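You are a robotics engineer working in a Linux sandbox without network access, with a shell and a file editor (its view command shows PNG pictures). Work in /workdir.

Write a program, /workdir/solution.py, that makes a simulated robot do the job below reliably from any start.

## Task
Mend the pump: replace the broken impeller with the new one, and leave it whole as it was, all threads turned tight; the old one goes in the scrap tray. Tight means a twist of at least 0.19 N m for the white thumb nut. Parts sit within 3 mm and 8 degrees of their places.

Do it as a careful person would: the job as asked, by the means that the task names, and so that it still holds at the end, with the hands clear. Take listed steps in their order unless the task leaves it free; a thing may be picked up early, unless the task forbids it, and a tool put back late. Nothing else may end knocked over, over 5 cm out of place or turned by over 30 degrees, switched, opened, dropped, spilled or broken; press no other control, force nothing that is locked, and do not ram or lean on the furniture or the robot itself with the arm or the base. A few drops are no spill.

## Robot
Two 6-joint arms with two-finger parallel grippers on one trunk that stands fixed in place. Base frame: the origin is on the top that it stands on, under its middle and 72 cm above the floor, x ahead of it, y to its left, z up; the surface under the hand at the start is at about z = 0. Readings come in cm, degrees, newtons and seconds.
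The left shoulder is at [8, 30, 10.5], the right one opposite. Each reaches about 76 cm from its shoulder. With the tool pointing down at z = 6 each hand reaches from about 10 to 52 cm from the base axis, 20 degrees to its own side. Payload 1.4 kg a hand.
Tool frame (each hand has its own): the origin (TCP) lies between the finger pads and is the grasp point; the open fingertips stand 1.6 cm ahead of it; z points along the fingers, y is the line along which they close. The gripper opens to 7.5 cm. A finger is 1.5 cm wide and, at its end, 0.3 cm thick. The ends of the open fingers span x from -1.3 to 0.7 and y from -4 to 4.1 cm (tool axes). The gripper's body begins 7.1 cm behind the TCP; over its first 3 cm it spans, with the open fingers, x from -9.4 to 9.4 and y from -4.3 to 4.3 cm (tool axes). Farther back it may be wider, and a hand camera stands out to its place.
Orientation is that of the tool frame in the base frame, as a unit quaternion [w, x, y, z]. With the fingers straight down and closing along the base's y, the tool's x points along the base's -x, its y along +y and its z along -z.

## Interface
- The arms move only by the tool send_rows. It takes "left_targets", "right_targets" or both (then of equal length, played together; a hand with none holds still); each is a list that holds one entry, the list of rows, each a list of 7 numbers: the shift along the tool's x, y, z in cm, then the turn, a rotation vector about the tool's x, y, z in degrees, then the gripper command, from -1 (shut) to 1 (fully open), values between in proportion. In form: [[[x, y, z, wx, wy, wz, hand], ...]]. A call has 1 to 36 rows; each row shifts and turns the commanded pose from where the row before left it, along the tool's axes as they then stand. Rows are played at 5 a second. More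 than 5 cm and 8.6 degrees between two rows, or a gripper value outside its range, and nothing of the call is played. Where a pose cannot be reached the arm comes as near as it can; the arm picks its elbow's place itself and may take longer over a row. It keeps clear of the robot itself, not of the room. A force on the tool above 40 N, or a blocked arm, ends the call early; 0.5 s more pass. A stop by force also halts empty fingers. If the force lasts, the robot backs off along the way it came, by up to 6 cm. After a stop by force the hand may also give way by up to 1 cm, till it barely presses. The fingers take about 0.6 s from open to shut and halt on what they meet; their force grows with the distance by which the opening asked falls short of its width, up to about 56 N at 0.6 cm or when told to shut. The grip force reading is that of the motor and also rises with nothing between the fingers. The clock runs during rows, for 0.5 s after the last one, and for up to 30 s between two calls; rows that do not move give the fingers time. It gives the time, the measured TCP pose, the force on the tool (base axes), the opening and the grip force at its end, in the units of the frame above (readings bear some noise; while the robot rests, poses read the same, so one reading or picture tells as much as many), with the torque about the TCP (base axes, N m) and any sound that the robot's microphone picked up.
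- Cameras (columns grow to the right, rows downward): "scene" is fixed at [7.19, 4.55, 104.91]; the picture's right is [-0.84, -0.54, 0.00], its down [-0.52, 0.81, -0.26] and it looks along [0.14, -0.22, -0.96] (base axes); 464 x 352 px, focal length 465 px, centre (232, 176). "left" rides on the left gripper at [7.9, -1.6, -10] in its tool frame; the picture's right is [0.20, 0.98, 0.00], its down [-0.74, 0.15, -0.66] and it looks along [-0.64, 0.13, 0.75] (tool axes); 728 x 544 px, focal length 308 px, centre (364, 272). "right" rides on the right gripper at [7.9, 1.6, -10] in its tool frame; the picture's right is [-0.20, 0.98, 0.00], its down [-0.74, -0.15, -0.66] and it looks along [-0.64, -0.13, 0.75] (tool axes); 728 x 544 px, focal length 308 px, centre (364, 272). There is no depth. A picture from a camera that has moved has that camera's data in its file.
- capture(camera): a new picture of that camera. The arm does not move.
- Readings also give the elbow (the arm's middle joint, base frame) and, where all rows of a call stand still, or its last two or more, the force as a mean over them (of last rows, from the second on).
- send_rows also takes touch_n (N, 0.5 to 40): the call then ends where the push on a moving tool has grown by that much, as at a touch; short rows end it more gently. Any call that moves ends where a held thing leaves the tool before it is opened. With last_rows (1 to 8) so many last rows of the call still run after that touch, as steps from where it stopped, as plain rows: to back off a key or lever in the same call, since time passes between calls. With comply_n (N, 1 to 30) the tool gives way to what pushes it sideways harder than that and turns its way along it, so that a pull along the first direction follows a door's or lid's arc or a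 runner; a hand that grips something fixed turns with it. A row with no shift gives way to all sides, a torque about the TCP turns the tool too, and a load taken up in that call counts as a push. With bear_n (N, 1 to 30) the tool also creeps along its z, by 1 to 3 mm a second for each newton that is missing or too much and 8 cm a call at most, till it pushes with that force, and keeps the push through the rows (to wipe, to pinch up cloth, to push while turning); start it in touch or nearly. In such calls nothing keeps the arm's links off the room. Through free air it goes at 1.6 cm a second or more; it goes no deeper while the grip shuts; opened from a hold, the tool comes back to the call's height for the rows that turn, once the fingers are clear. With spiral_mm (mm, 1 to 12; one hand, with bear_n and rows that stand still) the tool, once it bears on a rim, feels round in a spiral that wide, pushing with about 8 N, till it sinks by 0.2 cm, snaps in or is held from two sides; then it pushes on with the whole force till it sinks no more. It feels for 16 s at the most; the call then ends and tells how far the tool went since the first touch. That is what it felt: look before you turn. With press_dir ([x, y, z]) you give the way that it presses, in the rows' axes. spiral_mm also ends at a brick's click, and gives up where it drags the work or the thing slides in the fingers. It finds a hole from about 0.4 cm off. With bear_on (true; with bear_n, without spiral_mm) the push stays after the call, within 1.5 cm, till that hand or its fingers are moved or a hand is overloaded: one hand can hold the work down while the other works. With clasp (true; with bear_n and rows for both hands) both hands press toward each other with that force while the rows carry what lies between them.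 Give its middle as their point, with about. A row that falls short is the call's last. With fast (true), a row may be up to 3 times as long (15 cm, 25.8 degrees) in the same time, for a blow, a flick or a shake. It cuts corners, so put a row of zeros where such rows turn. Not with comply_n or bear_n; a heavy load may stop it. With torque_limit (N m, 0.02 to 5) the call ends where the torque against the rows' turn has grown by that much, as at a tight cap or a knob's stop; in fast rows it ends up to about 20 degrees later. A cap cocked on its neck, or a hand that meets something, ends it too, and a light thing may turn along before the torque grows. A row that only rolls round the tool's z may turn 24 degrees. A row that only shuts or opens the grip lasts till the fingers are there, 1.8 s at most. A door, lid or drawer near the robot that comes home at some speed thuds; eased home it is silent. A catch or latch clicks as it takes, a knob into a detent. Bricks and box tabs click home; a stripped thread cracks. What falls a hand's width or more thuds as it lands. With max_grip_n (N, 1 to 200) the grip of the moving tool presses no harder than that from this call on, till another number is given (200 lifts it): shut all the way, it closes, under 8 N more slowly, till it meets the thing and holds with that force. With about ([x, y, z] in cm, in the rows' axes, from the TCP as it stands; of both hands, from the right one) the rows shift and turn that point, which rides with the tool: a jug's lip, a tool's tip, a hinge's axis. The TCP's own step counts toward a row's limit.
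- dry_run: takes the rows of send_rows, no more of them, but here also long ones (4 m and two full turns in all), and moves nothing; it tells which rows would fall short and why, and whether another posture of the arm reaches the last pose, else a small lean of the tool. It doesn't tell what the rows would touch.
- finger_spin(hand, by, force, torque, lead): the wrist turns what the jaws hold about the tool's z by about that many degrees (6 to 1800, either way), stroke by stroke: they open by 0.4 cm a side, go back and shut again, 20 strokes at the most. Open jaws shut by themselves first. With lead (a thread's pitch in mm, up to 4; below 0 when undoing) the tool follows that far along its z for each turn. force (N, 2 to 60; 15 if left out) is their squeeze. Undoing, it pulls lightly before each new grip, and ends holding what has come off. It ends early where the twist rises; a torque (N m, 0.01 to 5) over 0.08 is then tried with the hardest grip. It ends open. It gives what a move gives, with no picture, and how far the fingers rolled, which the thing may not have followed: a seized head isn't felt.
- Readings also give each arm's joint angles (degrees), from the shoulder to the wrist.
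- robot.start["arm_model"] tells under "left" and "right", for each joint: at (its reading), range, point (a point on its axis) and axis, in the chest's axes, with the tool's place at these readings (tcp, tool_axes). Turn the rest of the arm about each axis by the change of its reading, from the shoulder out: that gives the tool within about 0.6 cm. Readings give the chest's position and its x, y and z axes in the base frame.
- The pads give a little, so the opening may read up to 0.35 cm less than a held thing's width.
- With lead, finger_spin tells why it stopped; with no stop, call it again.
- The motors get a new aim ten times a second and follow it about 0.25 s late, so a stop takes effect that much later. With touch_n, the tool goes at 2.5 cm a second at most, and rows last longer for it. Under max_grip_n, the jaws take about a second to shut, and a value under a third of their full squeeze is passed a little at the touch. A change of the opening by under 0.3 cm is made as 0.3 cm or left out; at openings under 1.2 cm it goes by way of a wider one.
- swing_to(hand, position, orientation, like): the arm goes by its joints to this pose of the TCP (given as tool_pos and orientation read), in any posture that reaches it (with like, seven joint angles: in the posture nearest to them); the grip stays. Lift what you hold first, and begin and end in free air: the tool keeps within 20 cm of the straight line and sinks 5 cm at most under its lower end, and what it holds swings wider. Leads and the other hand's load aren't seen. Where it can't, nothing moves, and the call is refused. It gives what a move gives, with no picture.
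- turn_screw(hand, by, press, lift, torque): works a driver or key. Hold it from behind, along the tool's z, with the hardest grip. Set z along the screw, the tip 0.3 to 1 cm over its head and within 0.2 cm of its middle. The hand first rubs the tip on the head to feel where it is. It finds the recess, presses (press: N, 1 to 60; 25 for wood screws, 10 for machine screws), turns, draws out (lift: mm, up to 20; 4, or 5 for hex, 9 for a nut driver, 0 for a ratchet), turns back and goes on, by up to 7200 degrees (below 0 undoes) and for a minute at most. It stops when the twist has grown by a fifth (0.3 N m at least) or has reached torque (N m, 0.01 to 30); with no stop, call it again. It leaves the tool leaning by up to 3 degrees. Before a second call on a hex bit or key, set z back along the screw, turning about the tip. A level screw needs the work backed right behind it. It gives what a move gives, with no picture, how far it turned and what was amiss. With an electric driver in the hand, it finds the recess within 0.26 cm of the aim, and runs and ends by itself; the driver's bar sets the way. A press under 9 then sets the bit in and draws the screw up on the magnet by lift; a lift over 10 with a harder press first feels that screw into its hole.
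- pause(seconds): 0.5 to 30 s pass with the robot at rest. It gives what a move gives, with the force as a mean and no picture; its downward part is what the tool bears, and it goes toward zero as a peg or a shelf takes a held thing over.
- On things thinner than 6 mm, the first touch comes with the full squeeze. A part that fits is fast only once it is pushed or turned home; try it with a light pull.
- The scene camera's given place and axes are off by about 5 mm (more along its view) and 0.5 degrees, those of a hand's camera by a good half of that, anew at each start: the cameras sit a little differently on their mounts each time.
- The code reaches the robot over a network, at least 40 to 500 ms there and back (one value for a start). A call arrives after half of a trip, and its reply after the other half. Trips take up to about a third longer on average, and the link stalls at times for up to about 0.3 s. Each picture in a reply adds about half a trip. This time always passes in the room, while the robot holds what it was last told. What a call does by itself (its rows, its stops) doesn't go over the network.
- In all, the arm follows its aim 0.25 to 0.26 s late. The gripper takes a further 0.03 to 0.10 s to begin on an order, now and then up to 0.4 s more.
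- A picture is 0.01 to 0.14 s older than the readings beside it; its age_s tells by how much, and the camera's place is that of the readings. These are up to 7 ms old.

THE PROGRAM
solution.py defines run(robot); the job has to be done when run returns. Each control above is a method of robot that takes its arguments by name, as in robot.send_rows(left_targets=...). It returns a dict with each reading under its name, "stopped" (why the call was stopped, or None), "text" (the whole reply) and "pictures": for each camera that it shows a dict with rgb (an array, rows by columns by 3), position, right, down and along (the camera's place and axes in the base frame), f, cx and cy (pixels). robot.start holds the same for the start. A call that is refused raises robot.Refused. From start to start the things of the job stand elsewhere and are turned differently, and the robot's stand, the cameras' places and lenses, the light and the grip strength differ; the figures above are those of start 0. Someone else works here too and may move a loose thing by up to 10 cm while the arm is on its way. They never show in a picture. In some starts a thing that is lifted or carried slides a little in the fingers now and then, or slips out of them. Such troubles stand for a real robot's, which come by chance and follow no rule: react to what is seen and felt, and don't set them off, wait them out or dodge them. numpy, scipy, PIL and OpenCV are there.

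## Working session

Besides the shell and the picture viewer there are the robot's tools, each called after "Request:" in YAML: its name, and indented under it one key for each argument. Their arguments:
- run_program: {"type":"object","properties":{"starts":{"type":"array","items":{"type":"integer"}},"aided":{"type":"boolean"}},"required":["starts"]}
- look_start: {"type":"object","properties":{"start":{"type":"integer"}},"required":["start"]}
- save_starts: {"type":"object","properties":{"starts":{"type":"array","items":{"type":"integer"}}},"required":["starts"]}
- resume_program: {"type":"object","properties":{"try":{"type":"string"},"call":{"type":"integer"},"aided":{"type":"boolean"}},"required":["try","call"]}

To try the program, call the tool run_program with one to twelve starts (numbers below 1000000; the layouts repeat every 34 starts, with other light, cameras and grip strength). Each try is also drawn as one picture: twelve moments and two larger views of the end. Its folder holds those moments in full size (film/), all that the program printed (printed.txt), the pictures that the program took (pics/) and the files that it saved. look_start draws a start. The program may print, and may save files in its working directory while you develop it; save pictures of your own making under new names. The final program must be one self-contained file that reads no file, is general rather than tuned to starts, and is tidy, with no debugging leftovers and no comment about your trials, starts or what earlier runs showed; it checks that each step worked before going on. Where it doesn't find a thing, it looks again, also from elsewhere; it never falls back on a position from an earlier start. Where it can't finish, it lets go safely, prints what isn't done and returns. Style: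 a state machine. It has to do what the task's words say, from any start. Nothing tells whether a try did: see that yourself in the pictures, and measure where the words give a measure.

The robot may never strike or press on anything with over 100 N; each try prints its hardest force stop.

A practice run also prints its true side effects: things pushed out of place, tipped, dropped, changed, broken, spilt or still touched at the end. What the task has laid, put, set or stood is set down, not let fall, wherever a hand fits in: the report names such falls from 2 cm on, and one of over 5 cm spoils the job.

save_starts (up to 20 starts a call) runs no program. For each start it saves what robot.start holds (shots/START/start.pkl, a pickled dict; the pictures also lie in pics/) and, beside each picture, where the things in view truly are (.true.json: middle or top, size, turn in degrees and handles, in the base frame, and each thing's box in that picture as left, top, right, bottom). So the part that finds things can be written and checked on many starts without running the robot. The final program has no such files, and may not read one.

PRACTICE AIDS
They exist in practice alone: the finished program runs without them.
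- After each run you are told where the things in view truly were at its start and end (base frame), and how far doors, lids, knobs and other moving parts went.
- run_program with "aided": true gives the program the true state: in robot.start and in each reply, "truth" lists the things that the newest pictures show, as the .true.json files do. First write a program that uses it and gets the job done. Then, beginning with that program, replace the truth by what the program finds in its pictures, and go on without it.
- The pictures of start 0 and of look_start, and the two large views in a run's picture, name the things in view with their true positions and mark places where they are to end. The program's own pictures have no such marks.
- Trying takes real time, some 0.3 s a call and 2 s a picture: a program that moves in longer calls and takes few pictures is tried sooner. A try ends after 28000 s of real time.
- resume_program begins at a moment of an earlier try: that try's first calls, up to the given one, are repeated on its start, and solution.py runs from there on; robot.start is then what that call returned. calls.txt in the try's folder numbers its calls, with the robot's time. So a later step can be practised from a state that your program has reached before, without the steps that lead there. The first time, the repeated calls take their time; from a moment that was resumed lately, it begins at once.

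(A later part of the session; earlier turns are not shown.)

```bash
cd /workdir && wc -l src/*.py && ls runs | tail -30
```

```text
  112 src/a_geometry.py
  315 src/b_vision.py
   79 src/c_shapes.py
  208 src/d_arm.py
  256 src/e_bench.py
  197 src/f1_mover.py
  240 src/f2_handler.py
  274 src/f3_fitter.py
  241 src/g_job.py
 1922 total
013_start3
013_start5
013_start8
014_start3
015_start18
015_start2
015_start3
015_start7
017_start0
017_start18
017_start2
017_start26
017_start3
017_start5
017_start7
017_start8
018_start7
019_start7
020_start340
020_start341
020_start342
020_start343
020_start344
020_start345
020_start346
020_start347
020_start348
020_start349
020_start351
020_start361
```

```bash
cd /workdir && cat src/a_geometry.py src/b_vision.py
```

```text
from contextlib import suppress
from functools import cached_property
from itertools import product
from typing import NamedTuple

import cv2
import numpy as np
from scipy.spatial.distance import cdist
from scipy.spatial.transform import Rotation


# ---------------------------------------------------------------- geometry
# Lengths are in cm, angles in degrees, poses are 4 x 4 matrices.

def pose(position=(0, 0, 0), turn=(0, 0, 0)):
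    """The pose with this position and this rotation vector."""
    T = np.eye(4)
    T[:3, :3] = Rotation.from_rotvec(np.radians(turn)).as_matrix()
    T[:3, 3] = position
    return T


def upright(x, y, z, yaw=0.0):
    return pose((x, y, z), (0, 0, yaw))


def inv(T):
    out = np.eye(4)
    out[:3, :3] = T[:3, :3].T
    out[:3, 3] = -T[:3, :3].T @ T[:3, 3]
    return out


def apply(T, points):
    return np.asarray(points, float) @ T[:3, :3].T + T[:3, 3]


def turn_of(T):
    return np.degrees(Rotation.from_matrix(T[:3, :3]).as_rotvec())


def yaw_of(T):
    return float(np.degrees(np.arctan2(T[1, 0] - T[0, 1], T[0, 0] + T[1, 1])))


def tilt_of(T):
    return float(np.degrees(np.arccos(np.clip(T[2, 2], -1, 1))))


def wrap(angle, period=360.0):
    return (angle + period / 2) % period - period / 2


def bearing(vector):
    return float(np.degrees(np.arctan2(vector[1], vector[0])))


def polar(radius, angle):
    return radius * np.array([np.cos(np.radians(angle)), np.sin(np.radians(angle))])


def shifted(T, shift):
    """T moved along the base's axes."""
    return pose(shift) @ T


def displaced(T, step, about):
    """T shifted by step[:3] and turned by step[3:], in the base's axes, about one of its own points."""
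    point = apply(T, about)
    return pose(point + step[:3], step[3:]) @ pose(-point) @ T


def displacement(A, B, about):
    """The step by which A is displaced to B."""
    return np.concatenate([apply(B, about) - apply(A, about), turn_of(B @ inv(A))])


def offset(A, B):
    """Shift and turn that take A to B, in A's axes."""
    D = inv(A) @ B
    return np.concatenate([D[:3, 3], turn_of(D)])


def norm(vector):
    return float(np.linalg.norm(vector))


FLIP = pose(turn=(0, 180, 0))


def pointing_down(x, y, z, yaw):
    """A tool pose with the fingers down; the hand's camera looks out along the bearing yaw."""
    return upright(x, y, z, yaw) @ FLIP


def leaning(lean):
    """The tool leaning out by this angle, with its pads round the z axis and its tips at z = 0."""
    c, s = polar(1, lean)
    return pose((-0.1 * c - 1.1 * s, 0, 1.6 * c + max(0.6 * s, -0.45 * s)), (0, -lean, 0)) @ FLIP


def gripping(x, y, z, yaw, lean=15):
    """A tool pose with the pads round the upright line (x, y) and the tips at height z.

    The usual lean keeps the fingers' slanted backs clear of the pump and eases the wrist.
    """
    return upright(x, y, z, yaw) @ leaning(lean)


LEANING = gripping(0, 0, 0, 0)


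# ---------------------------------------------------------------- outlines in pictures

class Outline:
    """Points and tangents along a thing's edges, and upright cylinders that may hide them."""

    def __init__(self, middle=0.0):
        self.points = np.zeros((0, 3))
        self.tangents = np.zeros((0, 3))
        self.flanks = np.zeros(0)  # how far a point stands aside from its axis, as seen by the eye
        self.solids = []
        self.middle = np.array([0, 0, middle], float)

    @property
    def size(self):
        return float(np.linalg.norm(self.points - self.middle, axis=1).mean())

    def add(self, points, tangents, flanks=0.0):
        self.points = np.vstack([self.points, points])
        self.tangents = np.vstack([self.tangents, tangents])
        self.flanks = np.concatenate([self.flanks, np.zeros(len(points)) + flanks])
        return self

    def ring(self, centre, radius, count, arc=(0, 360)):
        a = np.radians(arc[0] + (np.arange(count) + 0.5) / count * (arc[1] - arc[0]))
        rim = np.stack([np.cos(a), np.sin(a), 0 * a], 1)
        return self.add(np.add(centre, radius * rim), np.cross([0, 0, 1], rim))

    def line(self, a, b, count, flank=0.0):
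        a, b = np.array(a, float), np.array(b, float)
        t = (np.arange(count)[:, None] + 0.5) / count
        return self.add(a + t * (b - a), np.tile((b - a) / norm(b - a), (count, 1)), flank)

    def box(self, x0, x1, y0, y1, z, spacing, corner=0.0):
        for y in (y0, y1):
            self.line((x0 + corner, y, z), (x1 - corner, y, z), int((x1 - x0) / spacing))
        for x in (x0, x1):
            self.line((x, y0 + corner, z), (x, y1 - corner, z), int((y1 - y0) / spacing))
        return self

    def solid(self, x, y, radius, low, high):
        self.solids.append((x, y, radius, low, high))
        return self

    def pillar(self, x, y, radius, low, high, count):
        """An upright cylinder and its two flanks."""
        for flank in (-radius, radius):
            self.line((x, y, low), (x, y, high), count, flank)
        return self.solid(x, y, radius - 0.04, low, high)

    def join(self, other, place, edges=True):
        if edges:
            self.add(apply(place, other.points), other.tangents @ place[:3, :3].T, other.flanks)
        for x, y, radius, low, high in other.solids:
            x, y, z = apply(place, (x, y, 0))
            self.solid(x, y, radius, low + z, high + z)
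        return self

    def seen_from(self, eye):
        sight = eye[:2] - self.points[:, :2]
        reach = np.maximum(np.linalg.norm(sight, axis=1), 1e-6)
        sine = np.clip(self.flanks / reach, -1, 1)[:, None]
        aside = (sight[:, ::-1] * (-1, 1) * np.sqrt(1 - sine ** 2) + sight * sine) / reach[:, None]
        return self.points + np.pad(aside * self.flanks[:, None], ((0, 0), (0, 1)))


def behind_cylinders(points, eye, solids):
    sight = eye - points
    hidden = np.zeros(len(points), bool)
    flat = sight[:, :2]
    rise = np.where(np.abs(sight[:, 2]) < 1e-6, 1e-6, sight[:, 2])
    for x, y, radius, low, high in solids:
        levels = (low - points[:, 2]) / rise, (high - points[:, 2]) / rise
        first, last = np.maximum(np.minimum(*levels), 0.003), np.minimum(np.maximum(*levels), 1.0)
        start = points[:, :2] - (x, y)
        t = -(start * flat).sum(1) / ((flat * flat).sum(1) + 1e-9)
        t = np.clip(t, first, np.maximum(first, last))
        hidden |= (last > first) & (np.linalg.norm(start + t[:, None] * flat, axis=1) < radius)
    return hidden


def behind_fingers(points, eye, gap):
    """Which points (tool axes) the fingers or the gripper's body hide from the eye."""
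    hidden = np.zeros(len(points), bool)
    sight = eye - points
    pieces = [[(0, 0, 1, -6.3), (1, 0, 0, 1.5)]]
    for side in (-1, 1):
        common = [(1, 0, 0, 0.7), (0, -side, 0, 0.05 - gap / 2), (0, 0, 1, 1.7), (-1, 0, 0.95, 2.1)]
        pieces.append(common + [(0, side, 0.2, gap / 2 + 0.66)])
        pieces.append(common + [(0, side, 0.43, gap / 2 + 0.36), (0, 0, 1, -0.8)])
    for planes in pieces:
        planes = np.array(planes, float)
        room = planes[:, 3] - points @ planes[:, :3].T
        rate = sight @ planes[:, :3].T
        t = room / np.where(np.abs(rate) < 1e-9, 1e-9, rate)
        enter = np.where(rate < 0, t, 0).max(1)
        leave = np.where(rate >= 0, t, 1).min(1)
        hidden |= leave > np.maximum(enter, 0) + 0.002
    return hidden


class Fit(NamedTuple):
    place: np.ndarray
    count: int      # of the outline's points that are in view
    score: float    # the share of them that lie on edges
    support: float  # the same, weighted by how near and clear the edges are


def best_of(fits):
    return max(fits, key=lambda fit: fit.support)


class View:
    """A picture with its camera's pose; for a hand's camera also the tool's pose and opening."""

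    def __init__(self, picture, camera=None, tool=None, gap=None):
        self.rgb = np.ascontiguousarray(picture["rgb"])
        self.camera = camera_pose(picture) if camera is None else camera
        self.tool, self.gap = tool, gap
        self.f = picture["f"]
        self.centre = np.array([picture["cx"], picture["cy"]]) - 0.5
        self.size = np.array(self.rgb.shape[1::-1])

    @cached_property
    def smooth(self):
        return cv2.GaussianBlur(self.rgb.astype(np.float32), (0, 0), 0.8)

    @cached_property
    def slopes(self):
        toned = 16 * np.sqrt(self.smooth + 12)
        return cv2.Sobel(toned, cv2.CV_32F, 1, 0) / 8, cv2.Sobel(toned, cv2.CV_32F, 0, 1) / 8

    @property
    def eye(self):
        return self.camera[:3, 3]

    def project(self, points):
        q = (np.asarray(points) - self.eye) @ self.camera[:3, :3]
        return self.centre + self.f * q[..., :2] / np.maximum(q[..., 2:], 0.1)

    def ray(self, pixels):
        q = (np.asarray(pixels, float) - self.centre) / self.f
        return np.concatenate([q, np.ones(q.shape[:-1] + (1,))], -1) @ self.camera[:3, :3].T

    def shows(self, points):
        """Which points lie in the picture and clear of the hand."""
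        pixels = self.project(points)
        seen = ((pixels > 3) & (pixels < self.size - 4)).all(1)
        if self.tool is not None:
            back = inv(self.tool)
            seen &= ~behind_fingers(apply(back, points), apply(back, self.eye), self.gap)
        return seen

    def hues(self, points):
        """The logarithms of red to green and of blue to green at a list or grid of points."""
        pixels = self.project(points).astype(np.float32)
        colours = np.log(cv2.remap(self.smooth, pixels.reshape(len(pixels), -1, 2), None, cv2.INTER_LINEAR) + 10)
        return (colours[..., ::2] - colours[..., 1:2]).reshape(pixels.shape)

    def trace(self, outline, place):
        """The visible points of an outline: their places, pixels and normals in the picture."""
        eye = apply(inv(place), self.eye)
        points = outline.seen_from(eye)
        seen = self.shows(apply(place, points)) & ~behind_cylinders(points, eye, outline.solids)
        points = points[seen]
        pixels = self.project(apply(place, points))
        along = self.project(apply(place, points + 0.01 * outline.tangents[seen])) - pixels
        along /= np.linalg.norm(along, axis=1, keepdims=True) + 1e-12
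        return points, pixels, along[:, ::-1] * (-1, 1)

    @cached_property
    def edge_maps(self):
        """For twelve directions: how clear an edge lies within a pixel or two."""
        gx, gy = self.slopes
        xx, yy, xy = (gx * gx).mean(2), (gy * gy).mean(2), (gx * gy).mean(2)
        maps = []
        for angle in range(0, 180, 15):
            c, s = polar(1, angle).astype(np.float32)
            across = np.maximum(c * c * xx + 2 * c * s * xy + s * s * yy, 0)
            edge = np.maximum(np.sqrt(across) - 1.5 * np.sqrt(np.maximum(xx + yy - across, 0)), 0)
            edge = cv2.dilate(edge / (edge + 3.5), np.ones((3, 3), np.uint8))
            maps.append(cv2.GaussianBlur(edge, (0, 0), 1.5))
        return np.array(maps)

    def nearest_edges(self, pixels, normals, reach):
        """How far along each normal the likeliest edge lies, and how clear it is (0 to 1)."""
        steps = np.arange(-reach - 0.5, reach + 0.51, 0.5)
        grid = (pixels[:, None] + steps[:, None] * normals[:, None]).astype(np.float32)
        gx, gy = (cv2.remap(g, grid, None, cv2.INTER_CUBIC) for g in self.slopes)
        nx, ny = normals[:, 0, None, None], normals[:, 1, None, None]
        across = np.sqrt(((gx * nx + gy * ny) ** 2).mean(2))
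        along = np.sqrt(((gy * nx - gx * ny) ** 2).mean(2))
        mid = across[:, 1:-1]
        peak = (mid >= across[:, :-2]) & (mid > across[:, 2:]) & (mid > 2 * along[:, 1:-1]) & (mid > 1.2)
        merit = peak * mid / (mid + 5) * np.exp(-(steps[1:-1] / reach) ** 2)
        best, rows = merit.argmax(1) + 1, np.arange(len(pixels))
        a, b, c = (across[rows, best + k] for k in (-1, 0, 1))
        between = np.clip(0.5 * (a - c) / (a - 2 * b + c - 1e-9), -1, 1)
        return steps[best] + 0.5 * between, (merit.max(1) > 0) * b / (b + 5)

    def refine(self, outline, place, prior, sigma, reaches=(4, 3, 2, 1.5)):
        """Draw an outline onto the picture's edges; sigma is how far it may lie from the prior."""
        stiffness = 1 / np.square(sigma)
        small = np.array([1e-3] * 3 + [1e-2] * 3)
        for reach in reaches:
            points, pixels, normals = self.trace(outline, place)
            if len(points) < 8:
                break
            away, weight = self.nearest_edges(pixels, normals, reach)
            goal = pixels + away[:, None] * normals

            def miss(T):
                return ((self.project(apply(T, points)) - goal) * normals).sum(1)

            slope = np.stack([(miss(displaced(place, d, outline.middle)) - miss(place)) / d.sum()
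                              for d in np.diag(small)], 1)
            for _ in range(4):
                error = miss(place)
                w = weight / (1 + (error / (0.35 * reach)) ** 2) ** 2
                drift = displacement(prior, place, outline.middle)
                step = np.linalg.solve(slope.T @ (slope * w[:, None]) + np.diag(stiffness),
                                       -slope.T @ (w * error) - stiffness * drift)
                place = displaced(place, step, outline.middle)
        return self.judge(outline, place)

    def judge(self, outline, place):
        _, pixels, normals = self.trace(outline, place)
        if len(pixels) < 8:
            return Fit(place, 0, 0.0, 0.0)
        away, weight = self.nearest_edges(pixels, normals, 1.5)
        score = float(np.mean((weight > 0) & (np.abs(away) < 1.0)))
        return Fit(place, len(pixels), score, float(np.mean(np.sqrt(weight) * np.exp(-away ** 2))))

    def candidates(self, outline, guesses, reach, least=12):
        """Slide the outline over the picture from each guess; the best poses come first."""
        reach, stride = int(reach), 2 if reach > 20 else 1
        maps = np.pad(self.edge_maps, ((0, 0), (reach, reach), (reach, reach)))
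        found = []
        for guess in guesses:
            _, pixels, normals = self.trace(outline, guess)
            if len(pixels) < 12:
                continue
            bins = np.round(np.arctan2(normals[:, 1], normals[:, 0]) * 12 / np.pi).astype(int) % 12
            total = sum(maps[k, y:y + 2 * reach + 1:stride, x:x + 2 * reach + 1:stride]
                        for k, (x, y) in zip(bins, np.round(pixels).astype(int))) / max(len(pixels), least)
            row, column = np.unravel_index(total.argmax(), total.shape)
            middle = apply(guess, outline.middle)
            ray = self.ray(self.project(middle) + stride * np.array([column, row]) - reach)
            moved = self.eye + ray * abs((middle - self.eye)[2]) / max(abs(ray[2]), 1e-3)
            found.append((float(total[row, column]), shifted(guess, moved - middle)))
        return [place for _, place in sorted(found, key=lambda item: -item[0])]

    def find(self, outline, prior, sigma, reach, variants=((0,) * 6,), tries=4):
        """The best fit of an outline within reach pixels of the prior and its variants."""
        guesses = [displaced(prior, np.array(v, float), outline.middle) for v in variants]
        starts = self.candidates(outline, guesses, reach)[:tries]
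        if 0 < reach < 20:
            starts.append(prior)
        fits = [self.refine(outline, start, prior, sigma) for start in starts]
        return self.polish(outline, best_of(fits or [self.judge(outline, prior)]), prior, sigma)

    def polish(self, outline, fit, prior, sigma):
        """Start afresh from poses close to a fit for as long as that finds a better one."""
        hop = np.minimum([0, 0, 0.3] + [7 / outline.size] * 3, sigma)
        hops = np.vstack([np.diag(hop)[2:], hop * [(0, 0, a, b, c, 0) for a in (-1, 0, 1) for b in (-1, 1) for c in (-1, 1)],
                          -np.diag(hop)[2:]])
        for _ in range(4):
            starts = self.candidates(outline, [displaced(fit.place, step, outline.middle) for step in hops], 5)[:5]
            better = best_of([fit] + [self.refine(outline, start, prior, sigma, (2.5, 2, 1.5)) for start in starts])
            if better.support < fit.support + 0.005:
                break
            fit = better
        return fit

    def locate(self, outline, prior, least, turns=(0,)):
        """Fit a level thing near its prior pose; the search widens while the fit scores under least."""
        fit = self.find(outline, prior, (1, 1, 0.3, 1.5, 1.5, 4), 14, spread_over(yaw=turns), 6)
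        for reach, heights, tilts in ((60, (-0.6, 0, 0.6), (-1.5, 1.5)),
                                      (130, np.linspace(-1.4, 1.4, 5), (-4.5, -1.5, 1.5, 4.5))):
            if fit.score < least:
                steps = spread_over(heights, tilts, turns if len(turns) > 1 else (-4, 0, 4))
                fit = best_of([fit, self.find(outline, prior, (3, 3, heights[-1], 5, 5, 5), reach, steps, 10)])
        return fit

    def hunt(self, outline, spots, spacing, attitudes, sigma, tries, alike=12):
        """Fits anywhere near the spots, in any of the attitudes and no more than alike in one place; the best first."""
        guesses = [shifted(attitude, spot) for spot in spots for attitude in attitudes]
        reach = min(0.6 * spacing * self.f / min(norm(self.eye - spot) for spot in spots), 60)
        starts, middles = [], np.zeros((0, 3))
        for start in self.candidates(outline, guesses, reach, 0.4 * len(outline.points)):
            middle = apply(start, outline.middle)
            if len(starts) < tries and (np.linalg.norm(middles - middle, axis=1) < 1.5).sum() < alike:
                starts, middles = starts + [start], np.vstack([middles, middle])
        return sorted((self.refine(outline, start, start, sigma) for start in starts), key=lambda fit: -fit.support)


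def grid(xs, ys, spacing):
    """Points on the table."""
    return [np.array([x, y, 0.0]) for x in np.arange(xs[0], xs[1] + 0.1, spacing)
            for y in np.arange(ys[0], ys[1] + 0.1, spacing)]


def turned(yaws):
    return [upright(0, 0, 0, yaw) for yaw in yaws]


def camera_pose(picture):
    axes = np.array([picture["right"], picture["down"], picture["along"]], float).T
    return pose(picture["position"], np.degrees(Rotation.from_matrix(axes).as_rotvec()))


def spread_over(z=(0,), tilt=(0,), yaw=(0,)):
    """Steps for View.find: every mix of these heights, tilts and turns."""
    return [(0, 0, dz, a, b, c) for dz in z for a in tilt for b in tilt for c in yaw]
```

```bash
cd /workdir && cat src/c_shapes.py src/d_arm.py
```

```text
# ---------------------------------------------------------------- the shapes of the things
# Each part has its origin under its middle. The pump's origin is on the table, under its shaft.

STUDS = [polar(5.4, angle) for angle in (90, 210, 330)]
COVER_SEAT, NUT_SEAT, CAP_SEAT, IMPELLER_SEAT = 7.9, 8.5, 9.5, 6.5

FINGER_EDGES = [  # of the open right hand, as its camera sees them; the left is its mirror image
    ((0.69, -5.59, -4.08), (0.68, -4.44, -1.36), 21), ((0.60, -4.28, -0.19), (0.62, -3.99, 1.29), 6),
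    ((0.46, -4.05, 1.70), (0.59, -3.78, 1.44), 3), ((0.41, -3.74, 1.49), (-0.11, -3.73, 1.45), 3),
    ((-0.60, -3.71, 1.30), (-4.04, -3.92, -2.33), 26), ((-4.76, 3.97, -3.11), (-0.72, 3.76, 1.37), 34),
    ((-0.30, 3.82, 1.65), (0.34, 3.83, 1.63), 3), ((0.59, 3.92, 1.42), (0.54, 4.06, 1.65), 3),
    ((0.54, 4.11, 1.21), (0.55, 4.37, -0.27), 6), ((0.57, 4.62, -1.42), (0.56, 6.04, -4.82), 29)]


def finger_outline(mirror):
    shape = Outline()
    for a, b, count in FINGER_EDGES:
        shape.line(np.multiply(a, (1, mirror, 1)), np.multiply(b, (1, mirror, 1)), count)
    return shape


def nut_outline():
    shape = Outline(1.0).ring((0, 0, 1.5), 1.26, 30).ring((0, 0, 1.5), 0.29, 10)  # top and hole
    shape.ring((0, 0, 0.48), 1.26, 26).pillar(0, 0, 1.27, 0.5, 1.45, 3)  # grip
    return shape.ring((0, 0, 0), 0.65, 16).ring((0, 0, 0), 0.29, 10).pillar(0, 0, 0.65, 0.04, 0.45, 2)  # neck


def cap_outline():
    shape = Outline(0.75).ring((0, 0, 1.5), 0.67, 24).ring((0, 0, 0.02), 0.825, 28).ring((0, 0, 0.02), 0.3, 12)
    return shape.pillar(0, 0, 0.825, 0.06, 1.25, 7).solid(0, 0, 0.62, 1.2, 1.46)


def impeller_outline(vanes):
    shape = Outline(1.5).ring((0, 0, 0.3), 2.9, 60).solid(0, 0, 0.85, 0, 1.4)  # disc
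    shape.ring((0, 0, 3), 0.89, 20).ring((0, 0, 3), 0.42, 10).pillar(0, 0, 0.89, 1.4, 2.9, 6)  # hub
    vane = Outline()
    for y in (-0.13, 0.13):
        vane.line((1.0, y, 1.13), (2.8, y, 1.05), 6)
    for place in turned(vanes):
        shape.join(vane, place)
    return shape


def cover_outline():
    shape = Outline(1.5).ring((0, 0, 4.18), 1.73, 30).ring((0, 0, 4.18), 1.37, 30)  # spout
    third = Outline().ring((0, 0, 0.58), 4.1, 20, (15, 105)).ring((5.4, 0, 0.58), 0.365, 8)  # rim and lug
    for y in (-0.91, 0.91):
        third.line((4.1, y, 0.58), (6.3, y, 0.58), 8)
    third.line((6.3, -0.91, 0.58), (6.3, 0.91, 0.58), 5).solid(4.6, 0, 0.9, 0, 0.5).solid(5.5, 0, 0.9, 0, 0.5)
    for place in turned(map(bearing, STUDS)):
        shape.join(third, place)
    return shape.solid(0, 0, 4.04, 0, 0.55).solid(0, 0, 1.68, 0, 4.12)


def body_outline(uncovered):
    shape = Outline(8.0).box(-8.4, 8.4, -6.67, 6.67, 0.75, 0.5)  # base plate
    third = Outline().solid(5.3, 0, 0.95, 6.6, 7.75)
    if uncovered:  # the housing's rim, its lugs and their studs
        z = 7.82
        shape.ring((0, 0, z), 3.5, 54)
        third.ring((0, 0, z), 4.06, 14, (19, 101)).pillar(5.4, 0, 0.3, 8.0, 8.9, 3)
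        for way in (-1, 1):
            third.line((4, 1.15 * way, z), (5.78, 0.87 * way, z), 7)
            third.line((5.78, 0.87 * way, z), (6.27, 0.38 * way, z), 2)
        third.line((6.27, -0.38, z), (6.27, 0.38, z), 2)
    for place in turned(map(bearing, STUDS)):
        shape.join(third, place)
    return shape.solid(0, 0, 3.95, 5, 7.75).solid(4.5, 0, 3.2, 0, 5).solid(0, 0, 0.4, 7, 10.3)


def leaflet_outline():
    """The leaflet stands on its lower edge, along y, and leans away along x."""
    sheet = Outline().line((0, -21, 0), (0, 21, 0), 70).line((29.7, -21, 0), (29.7, 21, 0), 20)
    for y in (-21, 21):
        sheet.line((0, y, 0), (29.7, y, 0), 24)
    sheet.box(1.5, 11.8, -19.7, -6.9, 0, 0.6)  # a dark panel printed on it
    return Outline().join(sheet, pose((0, 0, 0.2), (0, -62, 0)))


# ---------------------------------------------------------------- an arm

class Trouble(Exception):
    """A step did not work."""


class Moved(Trouble):
    """The pump or a tray is not where it was."""


class Arm:
    """One arm. Its methods take true poses; pictures of level things correct its readings."""

    JOINTS = (0, 1, 3, 4, 5, 6)

    def __init__(self, robot, side):
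        self.robot, self.side = robot, side
        self.mirror = 1 if side == "right" else -1
        model = robot.start["arm_model"][side]
        chest = np.array(robot.start["chest position"], float)
        self.home = np.array(model["at"], float)[list(self.JOINTS)]
        self.limits = np.array(model["range"], float)[list(self.JOINTS)]
        self.axes = np.array(model["axis"], float)[list(self.JOINTS)]
        self.pivots = np.array(model["point"], float)[list(self.JOINTS)] + chest
        turn = Rotation.from_matrix(np.array(model["tool_axes"], float).T).as_rotvec()
        self.home_tool = pose(chest + model["tcp"], np.degrees(turn))
        self.base = self.pivots[0, :2]
        self.errors = np.zeros(12)  # each joint's offset, and its sag under the hand's weight
        self.sightings = []
        self.note(robot.start)
        self.command = self.read.copy()
        self.hand = 1.0
        self.given_mount = inv(self.read) @ camera_pose(robot.start["pictures"][side])
        self.mount = None  # the camera's pose on the hand, once it has been measured

    # ---- readings and kinematics

    def note(self, reply):
        self.reply = reply
        w, x, y, z = reply[self.side + "_orientation"]
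        self.read = pose(reply[self.side + "_tool_pos"], np.degrees(Rotation.from_quat([x, y, z, w]).as_rotvec()))
        self.joints = np.array(reply[self.side + "_joint angles"], float)[list(self.JOINTS)]
        self.gap = reply[self.side + "_finger_gap"]
        self.force = np.array(reply[self.side + "_force"], float)
        self.torque = np.array(reply[self.side + "_wrist_torque"], float)
        return reply

    def chain(self, joints):
        """The tool's pose, and the joints' axes and pivots, at these joint angles."""
        T, axes, pivots = np.eye(4), [], []
        for axis, pivot, angle in zip(self.axes, self.pivots, joints - self.home):
            axes.append(T[:3, :3] @ axis)
            pivots.append(apply(T, pivot))
            T = T @ pose(pivot, axis * angle) @ pose(-pivot)
        return T @ self.home_tool, np.array(axes), np.array(pivots)

    def sensitivity(self, joints, point):
        """How a point on the tool shifts and turns for each unit of self.errors."""
        tool, axes, pivots = self.chain(joints)
        motion = np.vstack([np.radians(np.cross(axes, point - pivots)).T, axes.T])
        load = (np.cross(apply(tool, (-3, 0, -11)) - pivots, (0, 0, -1)) * axes).sum(1) / 30
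        return np.hstack([motion, motion * load])

    def correction(self, joints):
        """What takes a read pose to the true one at these joint angles."""
        tcp = self.chain(joints)[0][:3, 3]
        error = self.sensitivity(joints, tcp) @ self.errors
        return pose(tcp + error[:3], error[3:]) @ pose(-tcp)

    @property
    def tool(self):
        return self.correction(self.joints) @ self.read

    def solve(self, target):
        """The joint angles, elbow up, whose reading is the target; None if out of reach."""
        wrist = apply(target, (-4.3, 0, -13))[:2] - self.base
        swing = bearing(wrist) * self.axes[0, 2]
        roll = wrap(bearing(wrist) - bearing(-target[:2, 0]))
        joints = np.array([swing, 2.0 * (norm(wrist) - 27), 90 - 1.5 * (norm(wrist) - 30), 75, 90, roll])
        for _ in range(25):
            tool, axes, pivots = self.chain(joints)
            error = np.concatenate([target[:3, 3] - tool[:3, 3], turn_of(target @ inv(tool))])
            if norm(error) < 0.01:
                return joints
            motion = np.vstack([np.radians(np.cross(axes, tool[:3, 3] - pivots)).T, axes.T])
            step = np.linalg.solve(motion.T @ motion + 1e-4 * np.eye(6), motion.T @ error)
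            joints = joints + step * min(1.0, 20 / np.abs(step).max())
        return None

    def as_read(self, target):
        """The reading at which the tool truly is at the target, and its joint angles."""
        joints = self.solve(target)
        if joints is None:
            return inv(self.correction(self.joints)) @ target, None
        goal = inv(self.correction(joints)) @ target
        return goal, self.solve(goal)

    def margin(self, joints):
        """Degrees to the nearest joint stop."""
        return float(np.minimum(joints - self.limits[:, 0], self.limits[:, 1] - joints).min())

    def links(self, joints):
        """Points along the middle of the arm, from the shoulder to the wrist."""
        pivots = self.chain(joints)[2]
        return np.vstack([np.linspace(pivots[1], pivots[2], 5), np.linspace(pivots[2], pivots[3], 9), pivots[4:]])

    def learn(self, view, outline, place, floor, anchored=False):
        """Fit the joints' errors to all sightings of things that stand level on a floor of known height.

        Anchored sightings are all of one thing in one place. Corrects the view, and gives the place anew.
        """
        middle = pose(outline.middle)
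        noise = np.array([0.12, 0.12, 0.06 + 0.2 / outline.size, 2.2 / outline.size, 2.2 / outline.size, 0.5])
        weights = np.array([anchored, anchored, 1, 1, 1, anchored]) / noise
        self.sightings.append((view.joints, inv(view.correction) @ place @ middle, floor + middle[2, 3], weights))
        rows = [np.diag(1 / np.array([1.5] * 6 + [0.2, 1.0, 1.5, 1.5, 0.7, 0.3] + [3.0, 3.0, 6.0]))]
        values = [np.zeros(15)]
        for joints, seen, height, weights in self.sightings:
            first = self.sightings[0][1] if weights[0] else seen
            level = upright(*first[:2, 3], height, yaw_of(first))
            slope = np.hstack([self.sensitivity(joints, seen[:3, 3]), -np.eye(6)[:, [0, 1, 5]]])
            rows.append(slope * weights[:, None])
            values.append(np.concatenate([(level - seen)[:3, 3], turn_of(level @ inv(seen))]) * weights)
        self.errors = np.linalg.lstsq(np.vstack(rows), np.concatenate(values), rcond=None)[0][:12]
        change = self.correction(view.joints) @ inv(view.correction)
        view.camera, view.tool, view.correction = change @ view.camera, change @ view.tool, change @ view.correction
        return change @ place

    # ---- pictures

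    def look(self):
        picture = self.robot.capture(camera=self.side)["pictures"][self.side]
        self.read = camera_pose(picture) @ inv(self.given_mount)
        view = View(picture, self.tool @ self.mount, self.tool, self.gap)
        view.joints, view.correction = self.joints, self.correction(self.joints)
        return view

    def prospect(self, tool):
        """What a picture would take in from this tool pose."""
        return View(self.robot.start["pictures"][self.side], tool @ self.mount, tool, 7.5)

    def find_fingers(self):
        """Measure how the camera sits on the hand, from the open fingers' outline."""
        picture = self.robot.capture(camera=self.side)["pictures"][self.side]
        given = self.given_mount
        view = View(picture, given)
        steps = [(*(given[:3, 2] * d), 0, 0, 0) for d in np.arange(-0.9, 1, 0.3)]
        shape = finger_outline(self.mirror)
        fit = view.find(shape, np.eye(4), (0.5, 0.5, 0.5, 0.01, 0.01, 0.01), 19, steps)
        log("fingers", (round(fit.score, 2), fit.place[:3, 3]))
        if fit.score > 0.75:
            self.mount = shifted(given, -fit.place[:3, 3])

    # ---- motion

    def rows(self, steps, shift, turn):
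        """Rows from the present command on. A step is a pose, an opening (float) or a wait (int)."""
        rows, here, hand = [], self.command, self.hand
        for step in steps:
            if isinstance(step, int):
                rows += [[0.0] * 6 + [hand]] * step
            elif isinstance(step, float):
                hand = round(float(np.clip(step / 3.75 - 1, -1, 1)), 2)
                rows.append([0.0] * 6 + [hand])
            else:
                start, whole = here, offset(here, self.as_read(step)[0])
                count = int(np.ceil(max(norm(whole[:3]) / shift, norm(whole[3:]) / turn, 1e-6)))
                for k in range(1, count + 1):
                    row = np.round(offset(here, start @ pose(whole[:3] * k / count, whole[3:] * k / count)), 2)
                    rows.append([*map(float, row), hand])
                    here = here @ pose(row[:3], row[3:])
        return rows

    def go(self, *steps, shift=3.0, turn=8.0, **options):
        """Play the steps, with straight lines between poses; gives why it stopped, or None."""
        rows = self.rows(steps, shift, turn)
        if turn > 8.5:
            options["fast"] = True
        for first in range(0, len(rows), 36):
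            part = rows[first:first + 36]
            reply = self.note(self.robot.send_rows(**{self.side + "_targets": [part]}, **options))
            for row in part:
                self.command = self.command @ pose(row[:3], row[3:6])
            self.hand = part[-1][6]
            stop = reply["stopped"] or next((key for key in reply if "out of reach" in key), None)
            if stop or {"bear_n", "comply_n"} & set(options):
                self.command = self.read.copy()
            if stop:
                return stop
        return None

    @property
    def aim(self):
        """The true pose that the present command stands for."""
        return self.correction(self.joints) @ self.command

    def settle(self, target, within=0.06, lean=0.7, tries=6):
        """Correct the command until the tool rests at the target."""
        for _ in range(tries):
            error = offset(self.tool, target)
            away = target[:3, 3] - self.tool[:3, 3]
            if norm(away[:2]) < within and abs(away[2]) < 2 * within and norm(error[3:]) < lean:
                break
            aim = self.aim @ pose(0.7 * error[:3], 0.5 * error[3:])
            if norm((aim - self.tool)[:3, 3]) > 2.2 or self.go(aim, 3):
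                raise Trouble(f"the {self.side} hand is held up")
```

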